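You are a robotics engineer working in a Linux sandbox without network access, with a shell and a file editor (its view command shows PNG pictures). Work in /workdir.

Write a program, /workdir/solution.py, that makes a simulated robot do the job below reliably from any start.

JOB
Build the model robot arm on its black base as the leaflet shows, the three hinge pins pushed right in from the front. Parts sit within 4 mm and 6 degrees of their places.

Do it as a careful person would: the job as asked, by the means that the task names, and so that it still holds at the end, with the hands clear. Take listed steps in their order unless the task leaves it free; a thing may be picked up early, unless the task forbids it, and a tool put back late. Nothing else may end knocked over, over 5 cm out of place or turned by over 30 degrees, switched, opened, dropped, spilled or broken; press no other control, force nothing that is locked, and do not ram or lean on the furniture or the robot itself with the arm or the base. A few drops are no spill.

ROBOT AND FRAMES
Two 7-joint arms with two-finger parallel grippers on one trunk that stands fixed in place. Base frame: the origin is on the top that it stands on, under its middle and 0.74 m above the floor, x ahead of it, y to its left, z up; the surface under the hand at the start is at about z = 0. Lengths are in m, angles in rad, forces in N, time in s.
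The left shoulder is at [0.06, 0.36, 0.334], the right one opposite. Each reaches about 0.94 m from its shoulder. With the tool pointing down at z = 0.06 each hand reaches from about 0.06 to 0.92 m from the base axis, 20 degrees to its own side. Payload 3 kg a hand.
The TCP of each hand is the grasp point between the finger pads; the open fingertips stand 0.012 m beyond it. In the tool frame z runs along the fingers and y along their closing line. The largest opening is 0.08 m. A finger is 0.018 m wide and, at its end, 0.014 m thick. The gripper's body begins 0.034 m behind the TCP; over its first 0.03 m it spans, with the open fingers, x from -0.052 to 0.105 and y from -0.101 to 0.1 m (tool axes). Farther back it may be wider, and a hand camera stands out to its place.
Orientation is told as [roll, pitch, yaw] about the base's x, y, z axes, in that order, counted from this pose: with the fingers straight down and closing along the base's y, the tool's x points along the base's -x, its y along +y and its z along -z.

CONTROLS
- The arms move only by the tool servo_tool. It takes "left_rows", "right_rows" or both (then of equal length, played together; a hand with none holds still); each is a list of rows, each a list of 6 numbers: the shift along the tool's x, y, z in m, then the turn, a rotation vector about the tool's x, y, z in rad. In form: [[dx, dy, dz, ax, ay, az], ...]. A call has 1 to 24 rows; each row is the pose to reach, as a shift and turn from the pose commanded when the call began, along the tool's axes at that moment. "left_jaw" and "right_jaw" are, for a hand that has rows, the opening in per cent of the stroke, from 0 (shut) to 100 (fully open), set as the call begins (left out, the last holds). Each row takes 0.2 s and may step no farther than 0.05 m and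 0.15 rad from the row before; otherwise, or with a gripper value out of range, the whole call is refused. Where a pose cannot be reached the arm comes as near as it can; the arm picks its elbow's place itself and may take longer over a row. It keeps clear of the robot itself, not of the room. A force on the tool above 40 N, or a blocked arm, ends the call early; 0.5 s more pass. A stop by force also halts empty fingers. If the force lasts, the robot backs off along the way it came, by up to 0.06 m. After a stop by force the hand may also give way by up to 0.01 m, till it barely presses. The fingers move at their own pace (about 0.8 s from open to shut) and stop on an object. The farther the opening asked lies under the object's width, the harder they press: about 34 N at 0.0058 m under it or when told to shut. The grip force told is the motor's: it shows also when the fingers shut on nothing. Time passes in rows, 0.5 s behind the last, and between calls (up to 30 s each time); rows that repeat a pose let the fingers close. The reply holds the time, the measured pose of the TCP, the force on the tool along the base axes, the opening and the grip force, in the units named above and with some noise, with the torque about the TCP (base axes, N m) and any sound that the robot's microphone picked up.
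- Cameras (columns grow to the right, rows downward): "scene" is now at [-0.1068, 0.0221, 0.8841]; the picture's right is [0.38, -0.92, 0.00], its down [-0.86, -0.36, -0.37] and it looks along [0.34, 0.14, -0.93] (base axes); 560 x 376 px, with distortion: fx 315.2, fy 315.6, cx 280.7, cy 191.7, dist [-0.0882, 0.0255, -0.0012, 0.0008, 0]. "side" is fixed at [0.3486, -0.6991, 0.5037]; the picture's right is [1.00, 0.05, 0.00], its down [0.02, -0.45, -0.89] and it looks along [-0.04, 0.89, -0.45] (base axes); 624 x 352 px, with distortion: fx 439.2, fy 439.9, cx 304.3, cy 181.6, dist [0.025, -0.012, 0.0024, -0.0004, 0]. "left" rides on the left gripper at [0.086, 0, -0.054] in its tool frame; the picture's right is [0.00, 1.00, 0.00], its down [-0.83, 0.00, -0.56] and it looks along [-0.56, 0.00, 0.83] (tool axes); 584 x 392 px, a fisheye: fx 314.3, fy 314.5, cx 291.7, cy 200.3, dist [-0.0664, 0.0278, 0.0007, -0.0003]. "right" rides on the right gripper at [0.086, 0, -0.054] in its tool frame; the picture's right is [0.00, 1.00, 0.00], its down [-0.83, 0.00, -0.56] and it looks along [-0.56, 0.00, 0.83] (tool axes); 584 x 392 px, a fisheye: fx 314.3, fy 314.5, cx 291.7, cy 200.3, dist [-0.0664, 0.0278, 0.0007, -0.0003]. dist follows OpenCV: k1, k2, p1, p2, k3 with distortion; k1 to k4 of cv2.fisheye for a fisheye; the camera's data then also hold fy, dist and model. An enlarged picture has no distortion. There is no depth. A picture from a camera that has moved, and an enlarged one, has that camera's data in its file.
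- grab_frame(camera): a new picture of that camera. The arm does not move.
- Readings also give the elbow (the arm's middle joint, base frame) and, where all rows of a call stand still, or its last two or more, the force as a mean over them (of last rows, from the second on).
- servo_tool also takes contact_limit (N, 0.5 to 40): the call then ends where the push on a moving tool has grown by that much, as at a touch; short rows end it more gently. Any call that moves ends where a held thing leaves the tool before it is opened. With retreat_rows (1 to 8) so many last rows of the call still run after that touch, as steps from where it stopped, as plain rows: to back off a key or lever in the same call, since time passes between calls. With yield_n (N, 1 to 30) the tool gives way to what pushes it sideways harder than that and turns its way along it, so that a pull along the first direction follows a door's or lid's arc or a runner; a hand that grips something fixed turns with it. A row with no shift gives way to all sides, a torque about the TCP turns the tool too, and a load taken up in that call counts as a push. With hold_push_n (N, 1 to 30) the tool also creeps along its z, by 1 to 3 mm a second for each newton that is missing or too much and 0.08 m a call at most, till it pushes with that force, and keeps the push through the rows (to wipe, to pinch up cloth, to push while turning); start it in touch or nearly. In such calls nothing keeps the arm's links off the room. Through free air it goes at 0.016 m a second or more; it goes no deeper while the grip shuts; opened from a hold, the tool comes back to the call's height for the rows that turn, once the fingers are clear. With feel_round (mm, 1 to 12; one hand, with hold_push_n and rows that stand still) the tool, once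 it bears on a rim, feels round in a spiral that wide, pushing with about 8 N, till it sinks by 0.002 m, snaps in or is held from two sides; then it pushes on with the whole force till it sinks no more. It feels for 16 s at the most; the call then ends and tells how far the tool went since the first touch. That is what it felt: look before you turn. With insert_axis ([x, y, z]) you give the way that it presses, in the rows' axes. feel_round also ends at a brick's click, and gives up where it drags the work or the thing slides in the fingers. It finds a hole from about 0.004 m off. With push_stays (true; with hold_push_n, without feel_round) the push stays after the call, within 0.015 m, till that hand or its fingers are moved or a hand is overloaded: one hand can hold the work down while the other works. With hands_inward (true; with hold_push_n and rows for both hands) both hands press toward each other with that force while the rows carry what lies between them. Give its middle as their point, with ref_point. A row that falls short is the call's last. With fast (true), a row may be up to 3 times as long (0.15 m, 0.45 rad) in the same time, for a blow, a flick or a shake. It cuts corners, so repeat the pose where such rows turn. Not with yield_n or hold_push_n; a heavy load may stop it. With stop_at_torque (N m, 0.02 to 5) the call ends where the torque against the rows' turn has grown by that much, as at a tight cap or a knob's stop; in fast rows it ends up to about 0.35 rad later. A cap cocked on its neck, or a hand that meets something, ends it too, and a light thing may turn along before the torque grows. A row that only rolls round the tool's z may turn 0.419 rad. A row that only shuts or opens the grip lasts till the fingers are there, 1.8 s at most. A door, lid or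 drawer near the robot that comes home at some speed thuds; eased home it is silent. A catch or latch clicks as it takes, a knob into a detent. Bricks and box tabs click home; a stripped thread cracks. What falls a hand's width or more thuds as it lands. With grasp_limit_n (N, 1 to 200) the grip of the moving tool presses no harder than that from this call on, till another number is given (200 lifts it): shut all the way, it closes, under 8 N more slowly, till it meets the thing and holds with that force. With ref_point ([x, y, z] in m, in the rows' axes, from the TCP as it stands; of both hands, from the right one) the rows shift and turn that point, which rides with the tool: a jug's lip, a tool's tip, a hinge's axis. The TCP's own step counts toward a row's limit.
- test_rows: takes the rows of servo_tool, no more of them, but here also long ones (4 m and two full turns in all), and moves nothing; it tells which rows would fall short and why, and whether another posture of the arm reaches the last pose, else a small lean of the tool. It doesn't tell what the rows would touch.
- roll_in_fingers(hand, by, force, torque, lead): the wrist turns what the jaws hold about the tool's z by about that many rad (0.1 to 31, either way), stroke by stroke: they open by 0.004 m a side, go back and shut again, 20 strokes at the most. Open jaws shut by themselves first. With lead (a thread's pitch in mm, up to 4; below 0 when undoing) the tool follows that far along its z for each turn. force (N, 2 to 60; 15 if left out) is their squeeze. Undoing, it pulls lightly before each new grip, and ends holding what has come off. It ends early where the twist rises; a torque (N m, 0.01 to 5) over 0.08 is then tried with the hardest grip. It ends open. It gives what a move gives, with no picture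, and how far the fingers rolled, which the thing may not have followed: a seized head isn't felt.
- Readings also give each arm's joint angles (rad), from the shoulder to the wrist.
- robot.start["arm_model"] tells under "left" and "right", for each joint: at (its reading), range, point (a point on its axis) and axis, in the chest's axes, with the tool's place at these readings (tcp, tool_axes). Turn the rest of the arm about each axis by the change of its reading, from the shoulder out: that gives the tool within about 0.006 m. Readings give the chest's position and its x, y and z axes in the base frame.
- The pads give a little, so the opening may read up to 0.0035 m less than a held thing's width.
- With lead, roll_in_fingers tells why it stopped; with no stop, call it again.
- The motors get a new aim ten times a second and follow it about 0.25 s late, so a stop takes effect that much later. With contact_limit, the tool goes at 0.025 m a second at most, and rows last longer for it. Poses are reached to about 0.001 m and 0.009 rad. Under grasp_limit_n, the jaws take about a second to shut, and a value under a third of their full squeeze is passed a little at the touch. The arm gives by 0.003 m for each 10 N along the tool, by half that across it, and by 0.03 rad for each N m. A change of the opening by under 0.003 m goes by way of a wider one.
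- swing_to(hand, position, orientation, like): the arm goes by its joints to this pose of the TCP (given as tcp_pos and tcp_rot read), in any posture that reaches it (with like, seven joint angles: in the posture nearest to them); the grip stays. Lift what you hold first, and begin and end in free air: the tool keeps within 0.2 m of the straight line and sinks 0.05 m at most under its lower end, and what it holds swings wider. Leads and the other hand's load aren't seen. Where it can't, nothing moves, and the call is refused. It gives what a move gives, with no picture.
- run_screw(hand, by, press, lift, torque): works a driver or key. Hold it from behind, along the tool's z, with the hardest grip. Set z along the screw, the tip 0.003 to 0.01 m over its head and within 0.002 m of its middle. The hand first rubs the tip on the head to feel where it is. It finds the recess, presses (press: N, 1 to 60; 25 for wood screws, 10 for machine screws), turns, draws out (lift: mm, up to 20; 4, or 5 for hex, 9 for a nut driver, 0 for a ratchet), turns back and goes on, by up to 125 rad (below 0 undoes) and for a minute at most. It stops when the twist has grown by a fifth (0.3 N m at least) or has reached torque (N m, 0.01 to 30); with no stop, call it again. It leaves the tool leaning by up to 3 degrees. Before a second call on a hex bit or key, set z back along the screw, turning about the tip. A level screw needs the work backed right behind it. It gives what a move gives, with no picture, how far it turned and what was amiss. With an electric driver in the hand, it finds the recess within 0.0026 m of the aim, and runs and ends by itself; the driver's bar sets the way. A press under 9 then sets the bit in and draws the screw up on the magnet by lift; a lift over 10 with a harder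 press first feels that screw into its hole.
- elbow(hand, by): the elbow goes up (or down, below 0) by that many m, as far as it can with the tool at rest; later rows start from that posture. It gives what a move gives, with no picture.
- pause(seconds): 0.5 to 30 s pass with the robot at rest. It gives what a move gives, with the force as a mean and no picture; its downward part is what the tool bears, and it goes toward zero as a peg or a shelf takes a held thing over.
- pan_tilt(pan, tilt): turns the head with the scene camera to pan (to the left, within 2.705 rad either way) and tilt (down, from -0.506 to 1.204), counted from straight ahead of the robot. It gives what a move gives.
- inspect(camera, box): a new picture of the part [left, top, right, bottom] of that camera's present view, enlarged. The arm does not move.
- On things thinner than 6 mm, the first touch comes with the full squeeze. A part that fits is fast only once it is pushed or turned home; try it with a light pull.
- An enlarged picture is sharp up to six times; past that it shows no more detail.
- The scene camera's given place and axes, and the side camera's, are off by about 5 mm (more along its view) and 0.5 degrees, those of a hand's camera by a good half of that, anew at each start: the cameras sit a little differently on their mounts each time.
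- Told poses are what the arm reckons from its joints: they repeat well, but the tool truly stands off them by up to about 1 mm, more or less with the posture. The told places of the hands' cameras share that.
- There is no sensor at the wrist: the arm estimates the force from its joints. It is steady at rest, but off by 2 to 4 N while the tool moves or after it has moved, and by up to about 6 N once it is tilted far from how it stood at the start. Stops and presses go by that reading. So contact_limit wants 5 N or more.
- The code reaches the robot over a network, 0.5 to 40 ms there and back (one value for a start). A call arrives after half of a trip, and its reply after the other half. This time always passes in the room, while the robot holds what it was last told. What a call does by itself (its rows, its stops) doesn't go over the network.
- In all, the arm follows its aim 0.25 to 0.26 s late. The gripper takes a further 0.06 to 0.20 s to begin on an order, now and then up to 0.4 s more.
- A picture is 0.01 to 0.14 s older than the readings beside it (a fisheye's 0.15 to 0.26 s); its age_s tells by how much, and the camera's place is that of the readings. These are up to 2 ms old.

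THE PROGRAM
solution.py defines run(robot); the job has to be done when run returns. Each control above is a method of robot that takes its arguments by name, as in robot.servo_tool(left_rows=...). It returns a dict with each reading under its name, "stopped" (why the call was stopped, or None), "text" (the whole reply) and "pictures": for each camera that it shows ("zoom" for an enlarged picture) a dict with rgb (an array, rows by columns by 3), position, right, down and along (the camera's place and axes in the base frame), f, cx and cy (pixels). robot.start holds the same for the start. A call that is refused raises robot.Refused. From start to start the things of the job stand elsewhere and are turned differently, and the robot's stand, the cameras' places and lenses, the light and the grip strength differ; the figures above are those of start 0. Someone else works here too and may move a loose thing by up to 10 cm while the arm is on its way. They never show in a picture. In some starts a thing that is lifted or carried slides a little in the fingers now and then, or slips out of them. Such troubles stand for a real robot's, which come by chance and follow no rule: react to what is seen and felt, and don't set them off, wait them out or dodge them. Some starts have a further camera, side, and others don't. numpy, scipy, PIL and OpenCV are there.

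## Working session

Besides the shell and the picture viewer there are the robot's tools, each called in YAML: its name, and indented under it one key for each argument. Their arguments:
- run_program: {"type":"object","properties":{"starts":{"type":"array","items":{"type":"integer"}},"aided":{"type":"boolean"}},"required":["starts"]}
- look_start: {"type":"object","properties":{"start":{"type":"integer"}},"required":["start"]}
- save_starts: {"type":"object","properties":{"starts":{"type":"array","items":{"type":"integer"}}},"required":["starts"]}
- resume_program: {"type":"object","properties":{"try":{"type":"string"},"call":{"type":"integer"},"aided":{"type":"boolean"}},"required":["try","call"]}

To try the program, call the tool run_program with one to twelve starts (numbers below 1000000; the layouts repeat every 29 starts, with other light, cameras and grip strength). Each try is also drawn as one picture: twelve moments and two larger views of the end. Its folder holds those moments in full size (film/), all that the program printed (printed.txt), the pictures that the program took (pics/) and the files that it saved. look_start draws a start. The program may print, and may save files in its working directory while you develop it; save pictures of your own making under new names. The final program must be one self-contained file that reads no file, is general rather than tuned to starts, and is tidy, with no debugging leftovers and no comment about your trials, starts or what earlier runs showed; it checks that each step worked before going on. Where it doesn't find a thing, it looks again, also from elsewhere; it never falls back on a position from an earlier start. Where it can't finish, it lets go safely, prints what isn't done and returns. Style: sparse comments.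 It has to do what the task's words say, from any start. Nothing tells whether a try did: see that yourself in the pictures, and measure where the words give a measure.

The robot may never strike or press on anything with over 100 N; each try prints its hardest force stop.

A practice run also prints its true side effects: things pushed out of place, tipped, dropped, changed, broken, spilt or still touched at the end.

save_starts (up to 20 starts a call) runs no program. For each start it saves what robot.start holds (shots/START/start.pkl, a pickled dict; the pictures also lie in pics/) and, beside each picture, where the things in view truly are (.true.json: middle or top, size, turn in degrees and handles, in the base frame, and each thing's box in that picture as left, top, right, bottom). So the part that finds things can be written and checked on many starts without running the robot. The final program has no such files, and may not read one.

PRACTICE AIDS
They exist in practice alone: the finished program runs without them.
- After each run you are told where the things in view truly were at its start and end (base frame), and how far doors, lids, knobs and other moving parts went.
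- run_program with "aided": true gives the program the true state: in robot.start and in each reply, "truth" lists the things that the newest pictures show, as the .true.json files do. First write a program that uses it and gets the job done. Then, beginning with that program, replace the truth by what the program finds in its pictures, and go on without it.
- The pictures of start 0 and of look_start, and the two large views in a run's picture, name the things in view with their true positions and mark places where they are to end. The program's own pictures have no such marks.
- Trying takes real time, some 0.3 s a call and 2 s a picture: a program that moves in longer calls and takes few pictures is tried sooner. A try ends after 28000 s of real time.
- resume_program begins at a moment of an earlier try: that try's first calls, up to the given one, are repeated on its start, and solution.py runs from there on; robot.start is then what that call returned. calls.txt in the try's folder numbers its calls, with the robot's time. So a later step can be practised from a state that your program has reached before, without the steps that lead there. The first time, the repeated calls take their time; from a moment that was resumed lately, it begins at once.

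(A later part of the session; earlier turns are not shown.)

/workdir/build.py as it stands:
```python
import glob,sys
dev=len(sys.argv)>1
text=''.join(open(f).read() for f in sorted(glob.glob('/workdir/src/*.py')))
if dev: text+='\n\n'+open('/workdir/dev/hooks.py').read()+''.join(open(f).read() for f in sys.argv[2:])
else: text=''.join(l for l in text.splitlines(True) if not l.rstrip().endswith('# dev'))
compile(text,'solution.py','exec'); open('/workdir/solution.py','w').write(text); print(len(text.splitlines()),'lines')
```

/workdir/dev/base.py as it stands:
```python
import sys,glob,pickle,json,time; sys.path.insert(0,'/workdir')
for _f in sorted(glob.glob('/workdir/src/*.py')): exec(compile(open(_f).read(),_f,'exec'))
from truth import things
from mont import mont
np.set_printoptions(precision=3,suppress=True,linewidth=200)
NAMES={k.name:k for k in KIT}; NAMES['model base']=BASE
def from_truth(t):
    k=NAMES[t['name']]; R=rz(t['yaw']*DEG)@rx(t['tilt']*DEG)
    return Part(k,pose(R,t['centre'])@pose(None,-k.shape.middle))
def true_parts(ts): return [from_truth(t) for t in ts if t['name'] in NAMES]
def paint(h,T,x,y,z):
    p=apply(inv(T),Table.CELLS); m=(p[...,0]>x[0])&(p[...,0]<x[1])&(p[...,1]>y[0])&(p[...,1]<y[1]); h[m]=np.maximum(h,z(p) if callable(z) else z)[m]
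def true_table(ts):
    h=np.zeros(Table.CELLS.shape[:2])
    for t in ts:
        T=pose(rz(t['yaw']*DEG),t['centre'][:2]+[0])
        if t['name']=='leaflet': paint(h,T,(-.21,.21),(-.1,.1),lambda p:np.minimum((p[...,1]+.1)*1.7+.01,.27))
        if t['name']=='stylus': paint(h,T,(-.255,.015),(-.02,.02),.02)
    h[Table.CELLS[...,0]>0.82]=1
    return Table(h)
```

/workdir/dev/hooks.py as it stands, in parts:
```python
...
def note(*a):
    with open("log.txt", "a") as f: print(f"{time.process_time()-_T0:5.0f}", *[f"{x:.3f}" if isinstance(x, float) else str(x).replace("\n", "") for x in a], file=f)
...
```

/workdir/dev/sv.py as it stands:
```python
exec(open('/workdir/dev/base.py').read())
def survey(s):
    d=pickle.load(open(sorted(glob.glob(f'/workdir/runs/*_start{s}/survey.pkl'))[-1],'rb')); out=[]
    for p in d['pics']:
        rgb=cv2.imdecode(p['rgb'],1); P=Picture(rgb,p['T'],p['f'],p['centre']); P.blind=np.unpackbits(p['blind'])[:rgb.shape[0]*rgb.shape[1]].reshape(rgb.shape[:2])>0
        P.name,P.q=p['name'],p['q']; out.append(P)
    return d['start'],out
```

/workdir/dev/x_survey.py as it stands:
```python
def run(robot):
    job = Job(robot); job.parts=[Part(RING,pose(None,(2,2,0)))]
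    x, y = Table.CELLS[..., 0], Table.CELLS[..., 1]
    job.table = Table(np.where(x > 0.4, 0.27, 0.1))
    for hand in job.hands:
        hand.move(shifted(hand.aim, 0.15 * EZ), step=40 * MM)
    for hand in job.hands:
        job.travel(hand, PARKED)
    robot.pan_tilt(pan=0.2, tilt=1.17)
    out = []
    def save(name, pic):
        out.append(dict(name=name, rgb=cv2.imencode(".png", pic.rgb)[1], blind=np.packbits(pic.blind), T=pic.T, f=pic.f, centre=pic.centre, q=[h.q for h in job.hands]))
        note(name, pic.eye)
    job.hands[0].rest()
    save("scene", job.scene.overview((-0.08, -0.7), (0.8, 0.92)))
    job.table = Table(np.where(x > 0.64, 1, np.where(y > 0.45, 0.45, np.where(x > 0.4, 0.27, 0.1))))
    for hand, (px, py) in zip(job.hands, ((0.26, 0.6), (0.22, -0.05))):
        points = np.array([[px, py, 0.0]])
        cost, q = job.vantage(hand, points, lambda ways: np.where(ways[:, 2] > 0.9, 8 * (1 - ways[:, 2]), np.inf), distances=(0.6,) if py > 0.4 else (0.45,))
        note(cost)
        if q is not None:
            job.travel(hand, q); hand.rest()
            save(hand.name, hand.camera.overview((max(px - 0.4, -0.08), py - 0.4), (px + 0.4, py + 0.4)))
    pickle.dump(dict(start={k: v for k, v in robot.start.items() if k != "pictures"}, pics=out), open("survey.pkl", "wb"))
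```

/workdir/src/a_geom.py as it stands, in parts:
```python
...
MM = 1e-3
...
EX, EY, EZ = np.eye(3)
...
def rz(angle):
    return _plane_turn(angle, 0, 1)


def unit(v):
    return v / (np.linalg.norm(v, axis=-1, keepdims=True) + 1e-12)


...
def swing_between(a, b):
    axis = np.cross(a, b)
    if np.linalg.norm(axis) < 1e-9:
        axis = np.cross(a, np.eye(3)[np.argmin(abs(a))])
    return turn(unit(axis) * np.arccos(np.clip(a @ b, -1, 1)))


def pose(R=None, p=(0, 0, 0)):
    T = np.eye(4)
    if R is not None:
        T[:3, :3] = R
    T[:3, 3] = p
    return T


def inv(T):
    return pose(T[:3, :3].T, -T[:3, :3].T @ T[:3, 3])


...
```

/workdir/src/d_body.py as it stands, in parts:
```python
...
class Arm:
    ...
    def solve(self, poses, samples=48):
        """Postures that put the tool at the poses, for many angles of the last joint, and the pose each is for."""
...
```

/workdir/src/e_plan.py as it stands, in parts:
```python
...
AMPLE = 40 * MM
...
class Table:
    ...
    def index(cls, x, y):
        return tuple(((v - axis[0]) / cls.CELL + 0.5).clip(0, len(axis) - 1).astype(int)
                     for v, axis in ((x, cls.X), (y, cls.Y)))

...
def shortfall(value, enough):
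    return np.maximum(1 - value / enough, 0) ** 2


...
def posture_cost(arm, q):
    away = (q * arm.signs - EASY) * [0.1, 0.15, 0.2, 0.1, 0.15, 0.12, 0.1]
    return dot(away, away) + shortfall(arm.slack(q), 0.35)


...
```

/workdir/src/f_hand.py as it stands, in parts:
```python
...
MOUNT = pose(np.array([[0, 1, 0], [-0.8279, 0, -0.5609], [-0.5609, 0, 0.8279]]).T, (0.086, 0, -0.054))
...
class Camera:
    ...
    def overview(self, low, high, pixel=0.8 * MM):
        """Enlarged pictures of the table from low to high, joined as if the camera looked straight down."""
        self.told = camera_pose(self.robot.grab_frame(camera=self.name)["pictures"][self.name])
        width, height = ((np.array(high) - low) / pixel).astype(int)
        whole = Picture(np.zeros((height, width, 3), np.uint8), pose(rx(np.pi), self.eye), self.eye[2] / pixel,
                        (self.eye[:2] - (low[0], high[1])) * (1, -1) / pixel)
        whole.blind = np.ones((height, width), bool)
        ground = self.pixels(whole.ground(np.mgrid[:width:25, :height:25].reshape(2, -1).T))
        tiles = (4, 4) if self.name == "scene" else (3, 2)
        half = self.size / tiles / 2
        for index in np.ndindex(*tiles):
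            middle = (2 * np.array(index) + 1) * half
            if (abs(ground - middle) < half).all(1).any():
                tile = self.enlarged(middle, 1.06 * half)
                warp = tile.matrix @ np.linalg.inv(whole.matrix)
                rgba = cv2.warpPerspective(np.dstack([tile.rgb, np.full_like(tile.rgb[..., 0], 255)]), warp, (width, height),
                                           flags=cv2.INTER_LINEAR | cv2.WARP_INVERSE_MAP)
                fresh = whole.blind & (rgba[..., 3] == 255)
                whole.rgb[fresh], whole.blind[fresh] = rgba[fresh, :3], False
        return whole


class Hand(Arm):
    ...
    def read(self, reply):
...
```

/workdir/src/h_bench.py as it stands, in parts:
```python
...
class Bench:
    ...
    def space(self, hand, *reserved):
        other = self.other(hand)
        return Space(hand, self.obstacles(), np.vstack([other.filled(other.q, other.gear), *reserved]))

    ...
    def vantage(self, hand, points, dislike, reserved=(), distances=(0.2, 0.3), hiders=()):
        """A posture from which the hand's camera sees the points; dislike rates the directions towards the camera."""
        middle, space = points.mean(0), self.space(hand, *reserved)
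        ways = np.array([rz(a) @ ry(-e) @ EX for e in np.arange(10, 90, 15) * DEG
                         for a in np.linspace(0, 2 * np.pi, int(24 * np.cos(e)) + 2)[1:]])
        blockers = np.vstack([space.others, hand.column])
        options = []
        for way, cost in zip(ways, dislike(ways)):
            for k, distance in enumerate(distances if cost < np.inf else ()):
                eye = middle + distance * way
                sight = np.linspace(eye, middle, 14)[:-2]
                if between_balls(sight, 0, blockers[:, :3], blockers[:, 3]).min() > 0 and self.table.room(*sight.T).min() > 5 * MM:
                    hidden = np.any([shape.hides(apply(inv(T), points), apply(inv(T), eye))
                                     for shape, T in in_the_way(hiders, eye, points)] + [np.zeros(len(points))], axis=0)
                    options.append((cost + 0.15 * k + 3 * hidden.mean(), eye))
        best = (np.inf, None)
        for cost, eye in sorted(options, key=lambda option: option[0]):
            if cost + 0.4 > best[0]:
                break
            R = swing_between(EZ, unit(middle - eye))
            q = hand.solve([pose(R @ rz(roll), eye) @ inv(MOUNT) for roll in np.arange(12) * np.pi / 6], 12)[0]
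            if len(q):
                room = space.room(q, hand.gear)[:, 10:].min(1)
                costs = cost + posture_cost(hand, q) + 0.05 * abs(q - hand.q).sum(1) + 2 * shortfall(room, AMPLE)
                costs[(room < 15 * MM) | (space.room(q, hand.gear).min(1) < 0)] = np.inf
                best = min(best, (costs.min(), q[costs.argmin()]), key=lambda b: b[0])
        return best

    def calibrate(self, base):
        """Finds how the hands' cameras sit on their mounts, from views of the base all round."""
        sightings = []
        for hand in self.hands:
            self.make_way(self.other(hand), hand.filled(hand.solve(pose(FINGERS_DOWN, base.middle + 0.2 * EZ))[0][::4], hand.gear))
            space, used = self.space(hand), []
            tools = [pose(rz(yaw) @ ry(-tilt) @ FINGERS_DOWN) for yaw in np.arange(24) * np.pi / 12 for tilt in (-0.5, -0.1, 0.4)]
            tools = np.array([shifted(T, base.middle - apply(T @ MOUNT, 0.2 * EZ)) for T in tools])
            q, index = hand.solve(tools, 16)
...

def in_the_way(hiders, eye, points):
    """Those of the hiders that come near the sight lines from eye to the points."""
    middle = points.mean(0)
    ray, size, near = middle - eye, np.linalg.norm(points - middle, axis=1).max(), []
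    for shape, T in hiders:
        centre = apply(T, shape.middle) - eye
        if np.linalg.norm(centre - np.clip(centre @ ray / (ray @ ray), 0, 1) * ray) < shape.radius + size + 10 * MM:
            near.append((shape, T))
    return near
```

View /tmp/a.png

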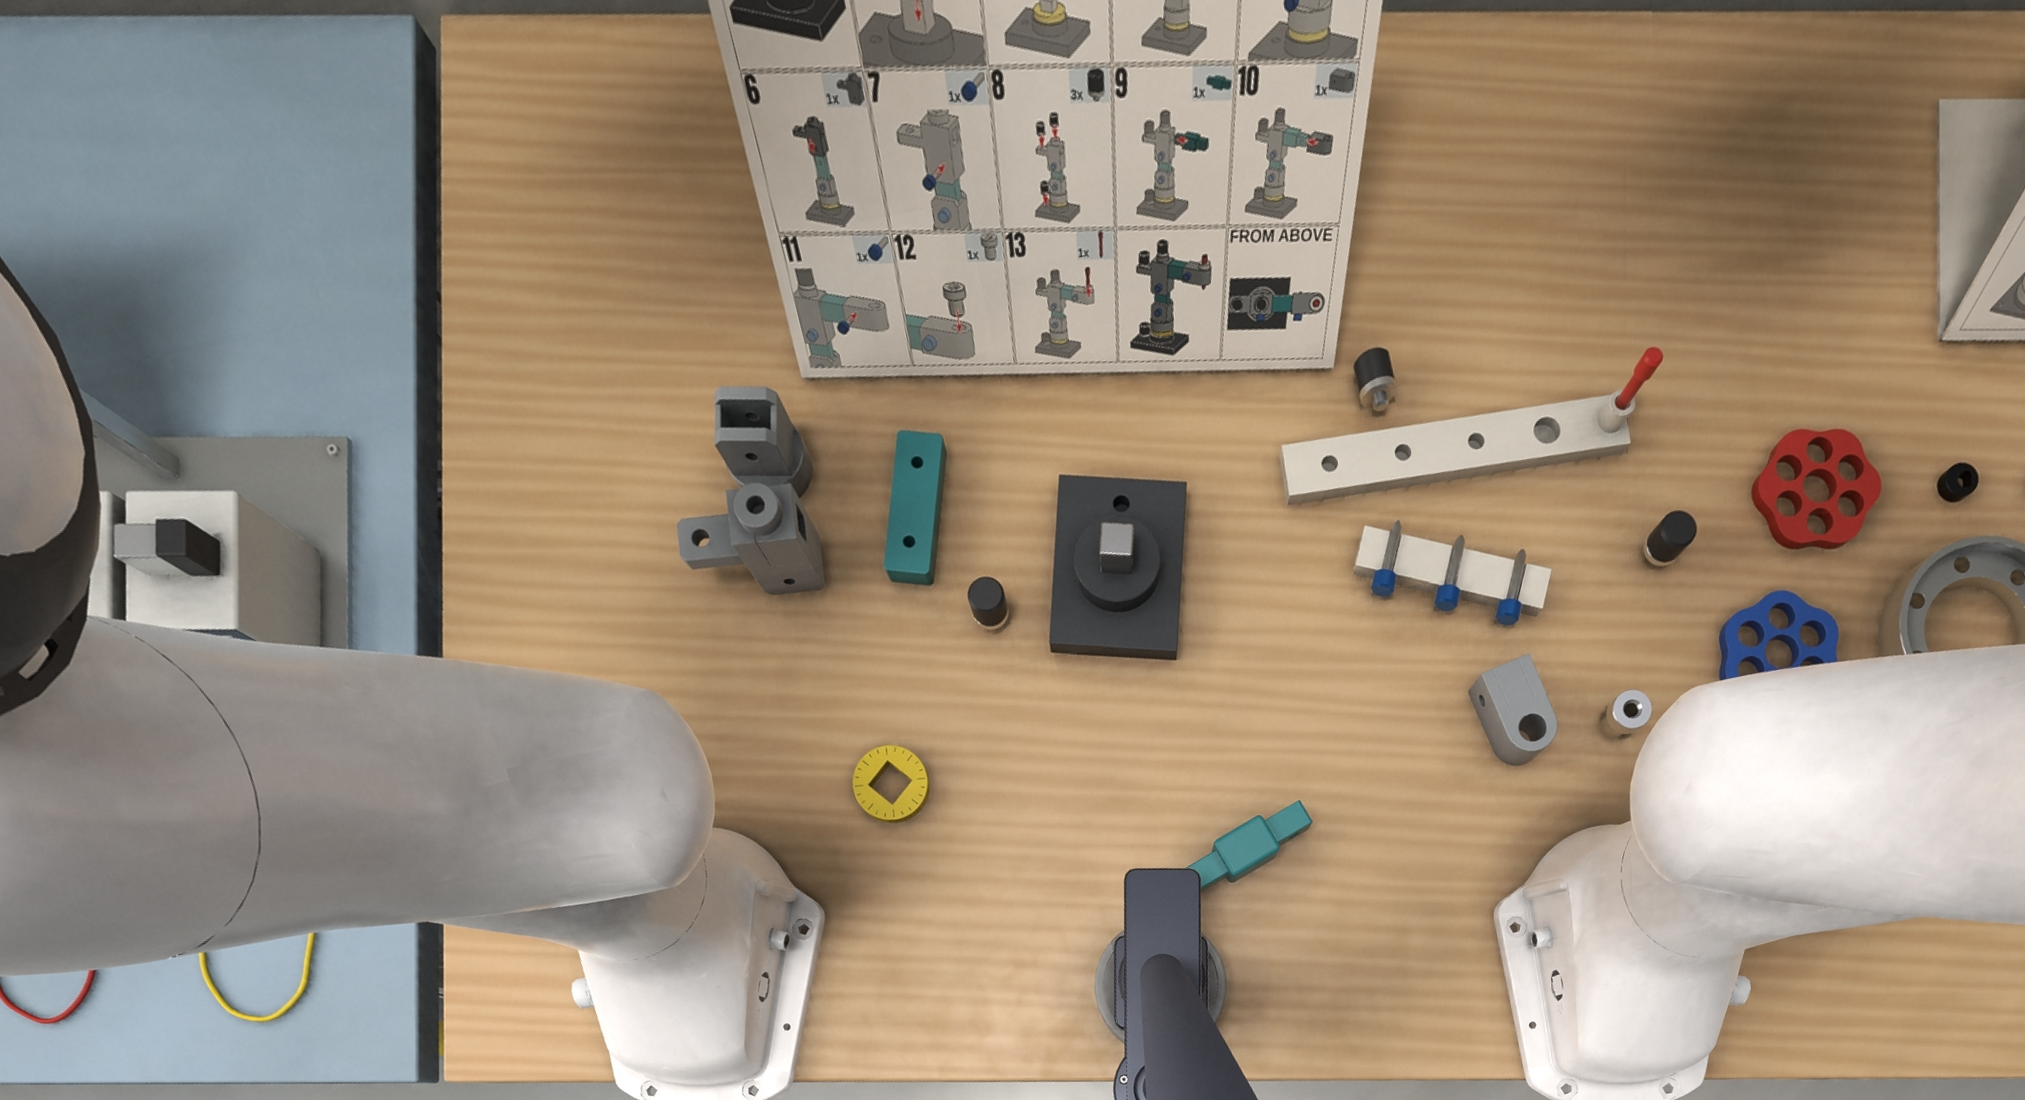

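```bash
cd /workdir; export OMP_NUM_THREADS=1 OPENBLAS_NUM_THREADS=1; python - <<'E'
p='src/h_bench.py'; s=open(p).read()
old=s[s.index("            R = swing_between(EZ, unit(middle - eye))"):s.index("    def calibrate")]
new='''            extra, q = aimed(space, eye, middle)
            best = min(best, (cost + extra, q), key=lambda b: b[0])
        return best

'''
s=s.replace(old,new)
s=s.replace('''def in_the_way(''','''def aimed(space, eye, target):
    """The cost of the best posture that points the hand's camera from eye at target, and that posture."""
    hand, R = space.arm, swing_between(EZ, unit(target - eye))
    q = hand.solve([pose(R @ rz(roll), eye) @ inv(MOUNT) for roll in np.arange(12) * np.pi / 6], 12)[0]
    if not len(q):
        return np.inf, None
    room = space.room(q, hand.gear)
    outer = room[:, 10:].min(1)
    costs = posture_cost(hand, q) + 0.05 * abs(q - hand.q).sum(1) + 2 * shortfall(outer, AMPLE)
    costs[(outer < 15 * MM) | (room.min(1) < 0)] = np.inf
    return (costs.min(), q[costs.argmin()]) if costs.min() < np.inf else (np.inf, None)


def in_the_way(''')
open(p,'w').write(s)
p='dev/x_survey.py'; s=open(p).read()
old=s[s.index("        points = np.array"):s.index("        note(cost)")]
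s=s.replace(old,'''        cost, q = aimed(job.space(hand), np.array([px + 0.04, py, 0.62 if py > 0.4 else 0.5]), np.array([px, py, 0]))
''').replace("np.where(y > 0.45, 0.45,","np.where((y > 0.5) & (x > 0.2), 0.45,").replace("(0.26, 0.6), (0.22, -0.05)","(0.24, 0.6), (0.2, -0.15)")
open(p,'w').write(s)
E
python build.py dev dev/x_survey.py
```

```text
1652 lines
```

run_program:
  starts: [17,5]
  aided: true

```text
start 17: the program ran to its end; ended at 17 s after 37 calls; force stops 0; side effects: none; picture: runs/022_start17/film.png
truly, at the start (base frame, m): model base middle [0.294, 0.408, 0.032], turned -91.0 degrees; dial ring middle [0.243, 0.609, 0.005], turned 85.0 degrees; turret middle [0.163, 0.51, 0.035], turned -173.0 degrees; lower arm middle [0.378, 0.591, 0.01], turned -100.0 degrees; elbow housing middle [0.324, 0.758, 0.045], turned -157.0 degrees; forearm middle [0.009, 0.185, 0.016], turned 118.0 degrees; wrist housing middle [0.219, -0.024, 0.018], turned -14.0 degrees; hinge pin middle [0.34, 0.21, 0.014], turned -97.0 degrees; hinge pin middle [0.333, 0.159, 0.014], turned -97.0 degrees; hinge pin middle [0.327, 0.11, 0.014], turned -97.0 degrees; axis motor middle [0.396, 0.498, 0.02], turned 22.0 degrees; axis motor middle [0.219, 0.275, 0.02], turned -27.0 degrees; axis motor middle [0.151, 0.252, 0.02], turned 87.0 degrees; tool flange middle [0.154, 0.2, 0.018], turned 103.0 degrees; stylus middle [0.421, 0.005, 0.046], turned -86.0 degrees; leaflet middle [0.569, 0.43, 0.133], turned -86.0 degrees
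truly, at the end (base frame, m): model base middle [0.294, 0.408, 0.032], turned -91.0 degrees; dial ring middle [0.243, 0.609, 0.005], turned 85.0 degrees; turret middle [0.163, 0.51, 0.035], turned -173.0 degrees; lower arm middle [0.378, 0.591, 0.01], turned -100.0 degrees; elbow housing middle [0.324, 0.758, 0.045], turned -157.0 degrees; forearm middle [0.009, 0.185, 0.016], turned 118.0 degrees; wrist housing middle [0.219, -0.024, 0.018], turned -14.0 degrees; hinge pin middle [0.34, 0.21, 0.014], turned -97.0 degrees; hinge pin middle [0.333, 0.159, 0.014], turned -97.0 degrees; hinge pin middle [0.327, 0.11, 0.014], turned -97.0 degrees; axis motor middle [0.396, 0.498, 0.02], turned 22.0 degrees; axis motor middle [0.219, 0.275, 0.02], turned -27.0 degrees; axis motor middle [0.151, 0.252, 0.02], turned 87.0 degrees; tool flange middle [0.154, 0.2, 0.018], turned 103.0 degrees; stylus middle [0.421, 0.005, 0.046], turned -86.0 degrees; blue disc middle [0.265, -0.14, 0.005], turned -90.0 degrees

start 5: the program ran to its end; ended at 17 s after 39 calls; force stops 0; side effects: none; picture: runs/022_start5/film.png
truly, at the start (base frame, m): model base middle [0.354, 0.21, 0.032], turned -19.0 degrees; dial ring middle [0.289, 0.491, 0.005], turned -42.0 degrees; turret middle [0.216, 0.388, 0.035], turned 97.0 degrees; lower arm middle [0.34, 0.336, 0.01], turned -97.0 degrees; elbow housing middle [0.38, 0.464, 0.045], turned -97.0 degrees; forearm middle [0.1, 0.1, 0.016], turned -139.0 degrees; wrist housing middle [0.119, -0.19, 0.018], turned -83.0 degrees; hinge pin middle [0.293, 0.085, 0.014], turned -72.0 degrees; hinge pin middle [0.309, 0.037, 0.014], turned -72.0 degrees; hinge pin middle [0.325, -0.01, 0.014], turned -72.0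 degrees; axis motor middle [0.41, 0.096, 0.02], turned 45.0 degrees; axis motor middle [0.517, -0.107, 0.02], turned -18.0 degrees; axis motor middle [0.516, -0.159, 0.02], turned 118.0 degrees; tool flange middle [0.225, 0.07, 0.018], turned 42.0 degrees; stylus middle [0.409, -0.218, 0.046], turned -88.0 degrees; leaflet middle [0.563, 0.289, 0.133], turned -93.0 degrees
truly, at the end (base frame, m): model base middle [0.354, 0.21, 0.032], turned -19.0 degrees; dial ring middle [0.289, 0.491, 0.005], turned -42.0 degrees; turret middle [0.216, 0.388, 0.035], turned 97.0 degrees; lower arm middle [0.34, 0.336, 0.01], turned -97.0 degrees; elbow housing middle [0.38, 0.464, 0.045], turned -97.0 degrees; forearm middle [0.1, 0.1, 0.016], turned -139.0 degrees; wrist housing middle [0.119, -0.19, 0.018], turned -83.0 degrees; hinge pin middle [0.293, 0.085, 0.014], turned -72.0 degrees; hinge pin middle [0.309, 0.037, 0.014], turned -72.0 degrees; hinge pin middle [0.325, -0.01, 0.014], turned -72.0 degrees; axis motor middle [0.41, 0.096, 0.02], turned 45.0 degrees; axis motor middle [0.517, -0.107, 0.02], turned -18.0 degrees; axis motor middle [0.516, -0.159, 0.02], turned 118.0 degrees; tool flange middle [0.225, 0.07, 0.018], turned 42.0 degrees; stylus middle [0.409, -0.218, 0.046], turned -88.0 degrees; parts rack middle [0.405, -0.096, 0.018], turned -88.0 degrees
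```

```bash
cd /workdir; export OMP_NUM_THREADS=1 OPENBLAS_NUM_THREADS=1; cat runs/022_start17/log.txt | cut -c1-150; cat > /tmp/a.py <<'E'
exec(open('/workdir/dev/sv.py').read())
st,ps=survey(17); print([(p.name,p.rgb.shape) for p in ps])
a=np.rot90(ps[0].rgb); b=np.hstack([np.rot90(p.rgb[:990,:850]) for p in ps[1:]])
im=np.vstack([a[:,:1980],b]); cv2.imwrite('/tmp/a.png',cv2.resize(im,None,fx=.65,fy=.65,interpolation=cv2.INTER_AREA)[...,::-1])
E
python /tmp/a.py
```

```text
    0 play left 4 {} err [-0.4 -0.1 -0.2 -0.  -2.   0. ] F [1.2 1.3 0.2] w 0.080  
    0 play right 4 {} err [-0.1  0.1 -0.5  0.   0.   0. ] F [-0.7  1.1 -0.4] w 0.080  
    0 swing left t 4.200 dq [-0.01  0.    0.01 -0.    0.    0.01 -0.  ] err [ 0.24 -0.1   0.24  1.    3.59 -2.  ] 
    0 swing right t 6.800 dq [ 0.01  0.   -0.   -0.   -0.    0.    0.  ] err [ 0.24  0.8   0.33 -5.    1.6  -2.  ] 
    1 scene [-0.1   0.01  0.89]
    1 0.289
    1 swing left t 12.500 dq [ 0.01 -0.   -0.01 -0.   -0.   -0.    0.01] err [-0.16  0.14  0.17 -1.14 -1.27  2.58] 
    1 left [0.28 0.6  0.62]
    1 0.132
    1 swing right t 15.500 dq [ 0.02  0.01 -0.02  0.   -0.   -0.    0.01] err [-0.11  0.54 -0.43 -2.97 -0.69 -1.21] 
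    1 right [ 0.24 -0.15  0.5 ]
[('scene', (2025, 1100, 3)), ('left', (1000, 899, 3)), ('right', (1000, 850, 3))]
```

View /tmp/a.png

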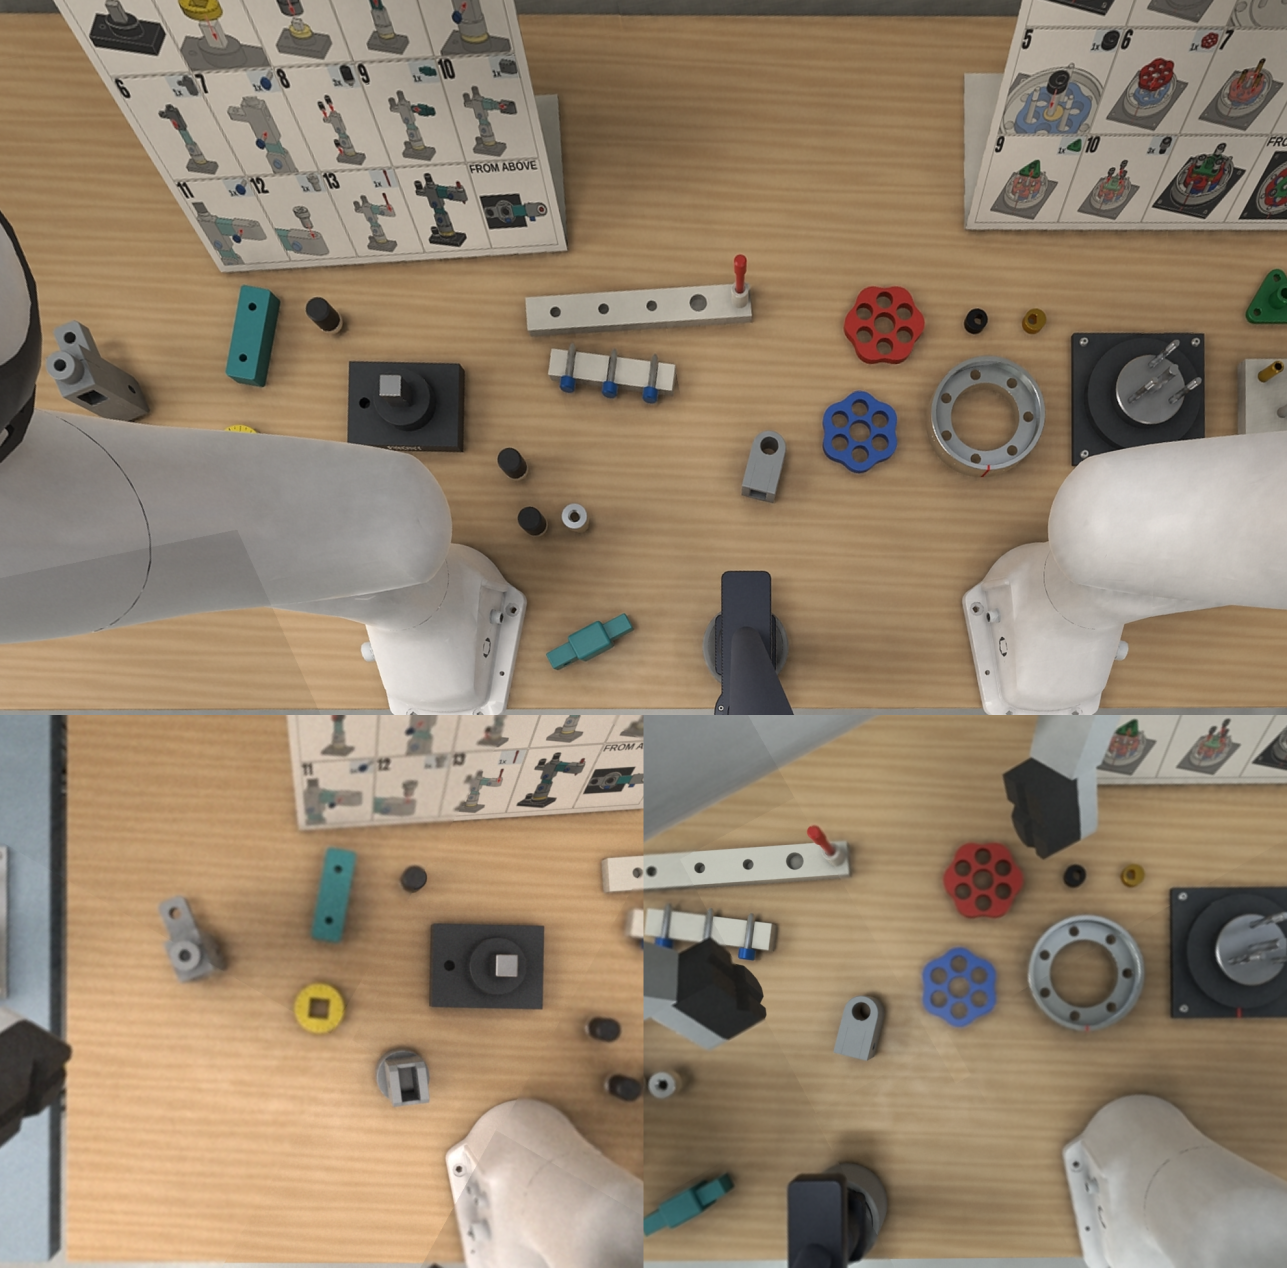

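```bash
cd /workdir; export OMP_NUM_THREADS=1 OPENBLAS_NUM_THREADS=1; python - <<'E'
p='src/f_hand.py'; s=open(p).read()
s=s.replace("np.zeros((height, width, 3), np.uint8), pose(rx","np.zeros((height, width, 3), np.float32), pose(rx")
s=s.replace('''                fresh = whole.blind & (rgba[..., 3] == 255)
                whole.rgb[fresh], whole.blind[fresh] = rgba[fresh, :3], False
        return whole
''','''                fresh, shared = (rgba[..., 3] == 255) & whole.blind, (rgba[..., 3] == 255) & ~whole.blind
                gain = np.median((whole.rgb[shared] + 1) / (rgba[shared, :3] + 1.0), axis=0) if shared.sum() > 99 else 1
                whole.rgb[fresh], whole.blind[fresh] = rgba[fresh, :3] * gain, False
        whole.rgb *= 130 / np.median(whole.rgb[~whole.blind, 1])
        return whole
''')
open(p,'w').write(s)
p='dev/x_survey.py'; s=open(p).read()
s=s.replace('cv2.imencode(".png", pic.rgb)','cv2.imencode(".png", pic.rgb.clip(0,255).round().astype(np.uint8))')
open(p,'w').write(s)
E
python build.py dev dev/x_survey.py; df -h /workdir | tail -1; du -sh runs
```

```text
1654 lines
/dev/vda        252G  2.0G   80G   3% /
378M	runs
```

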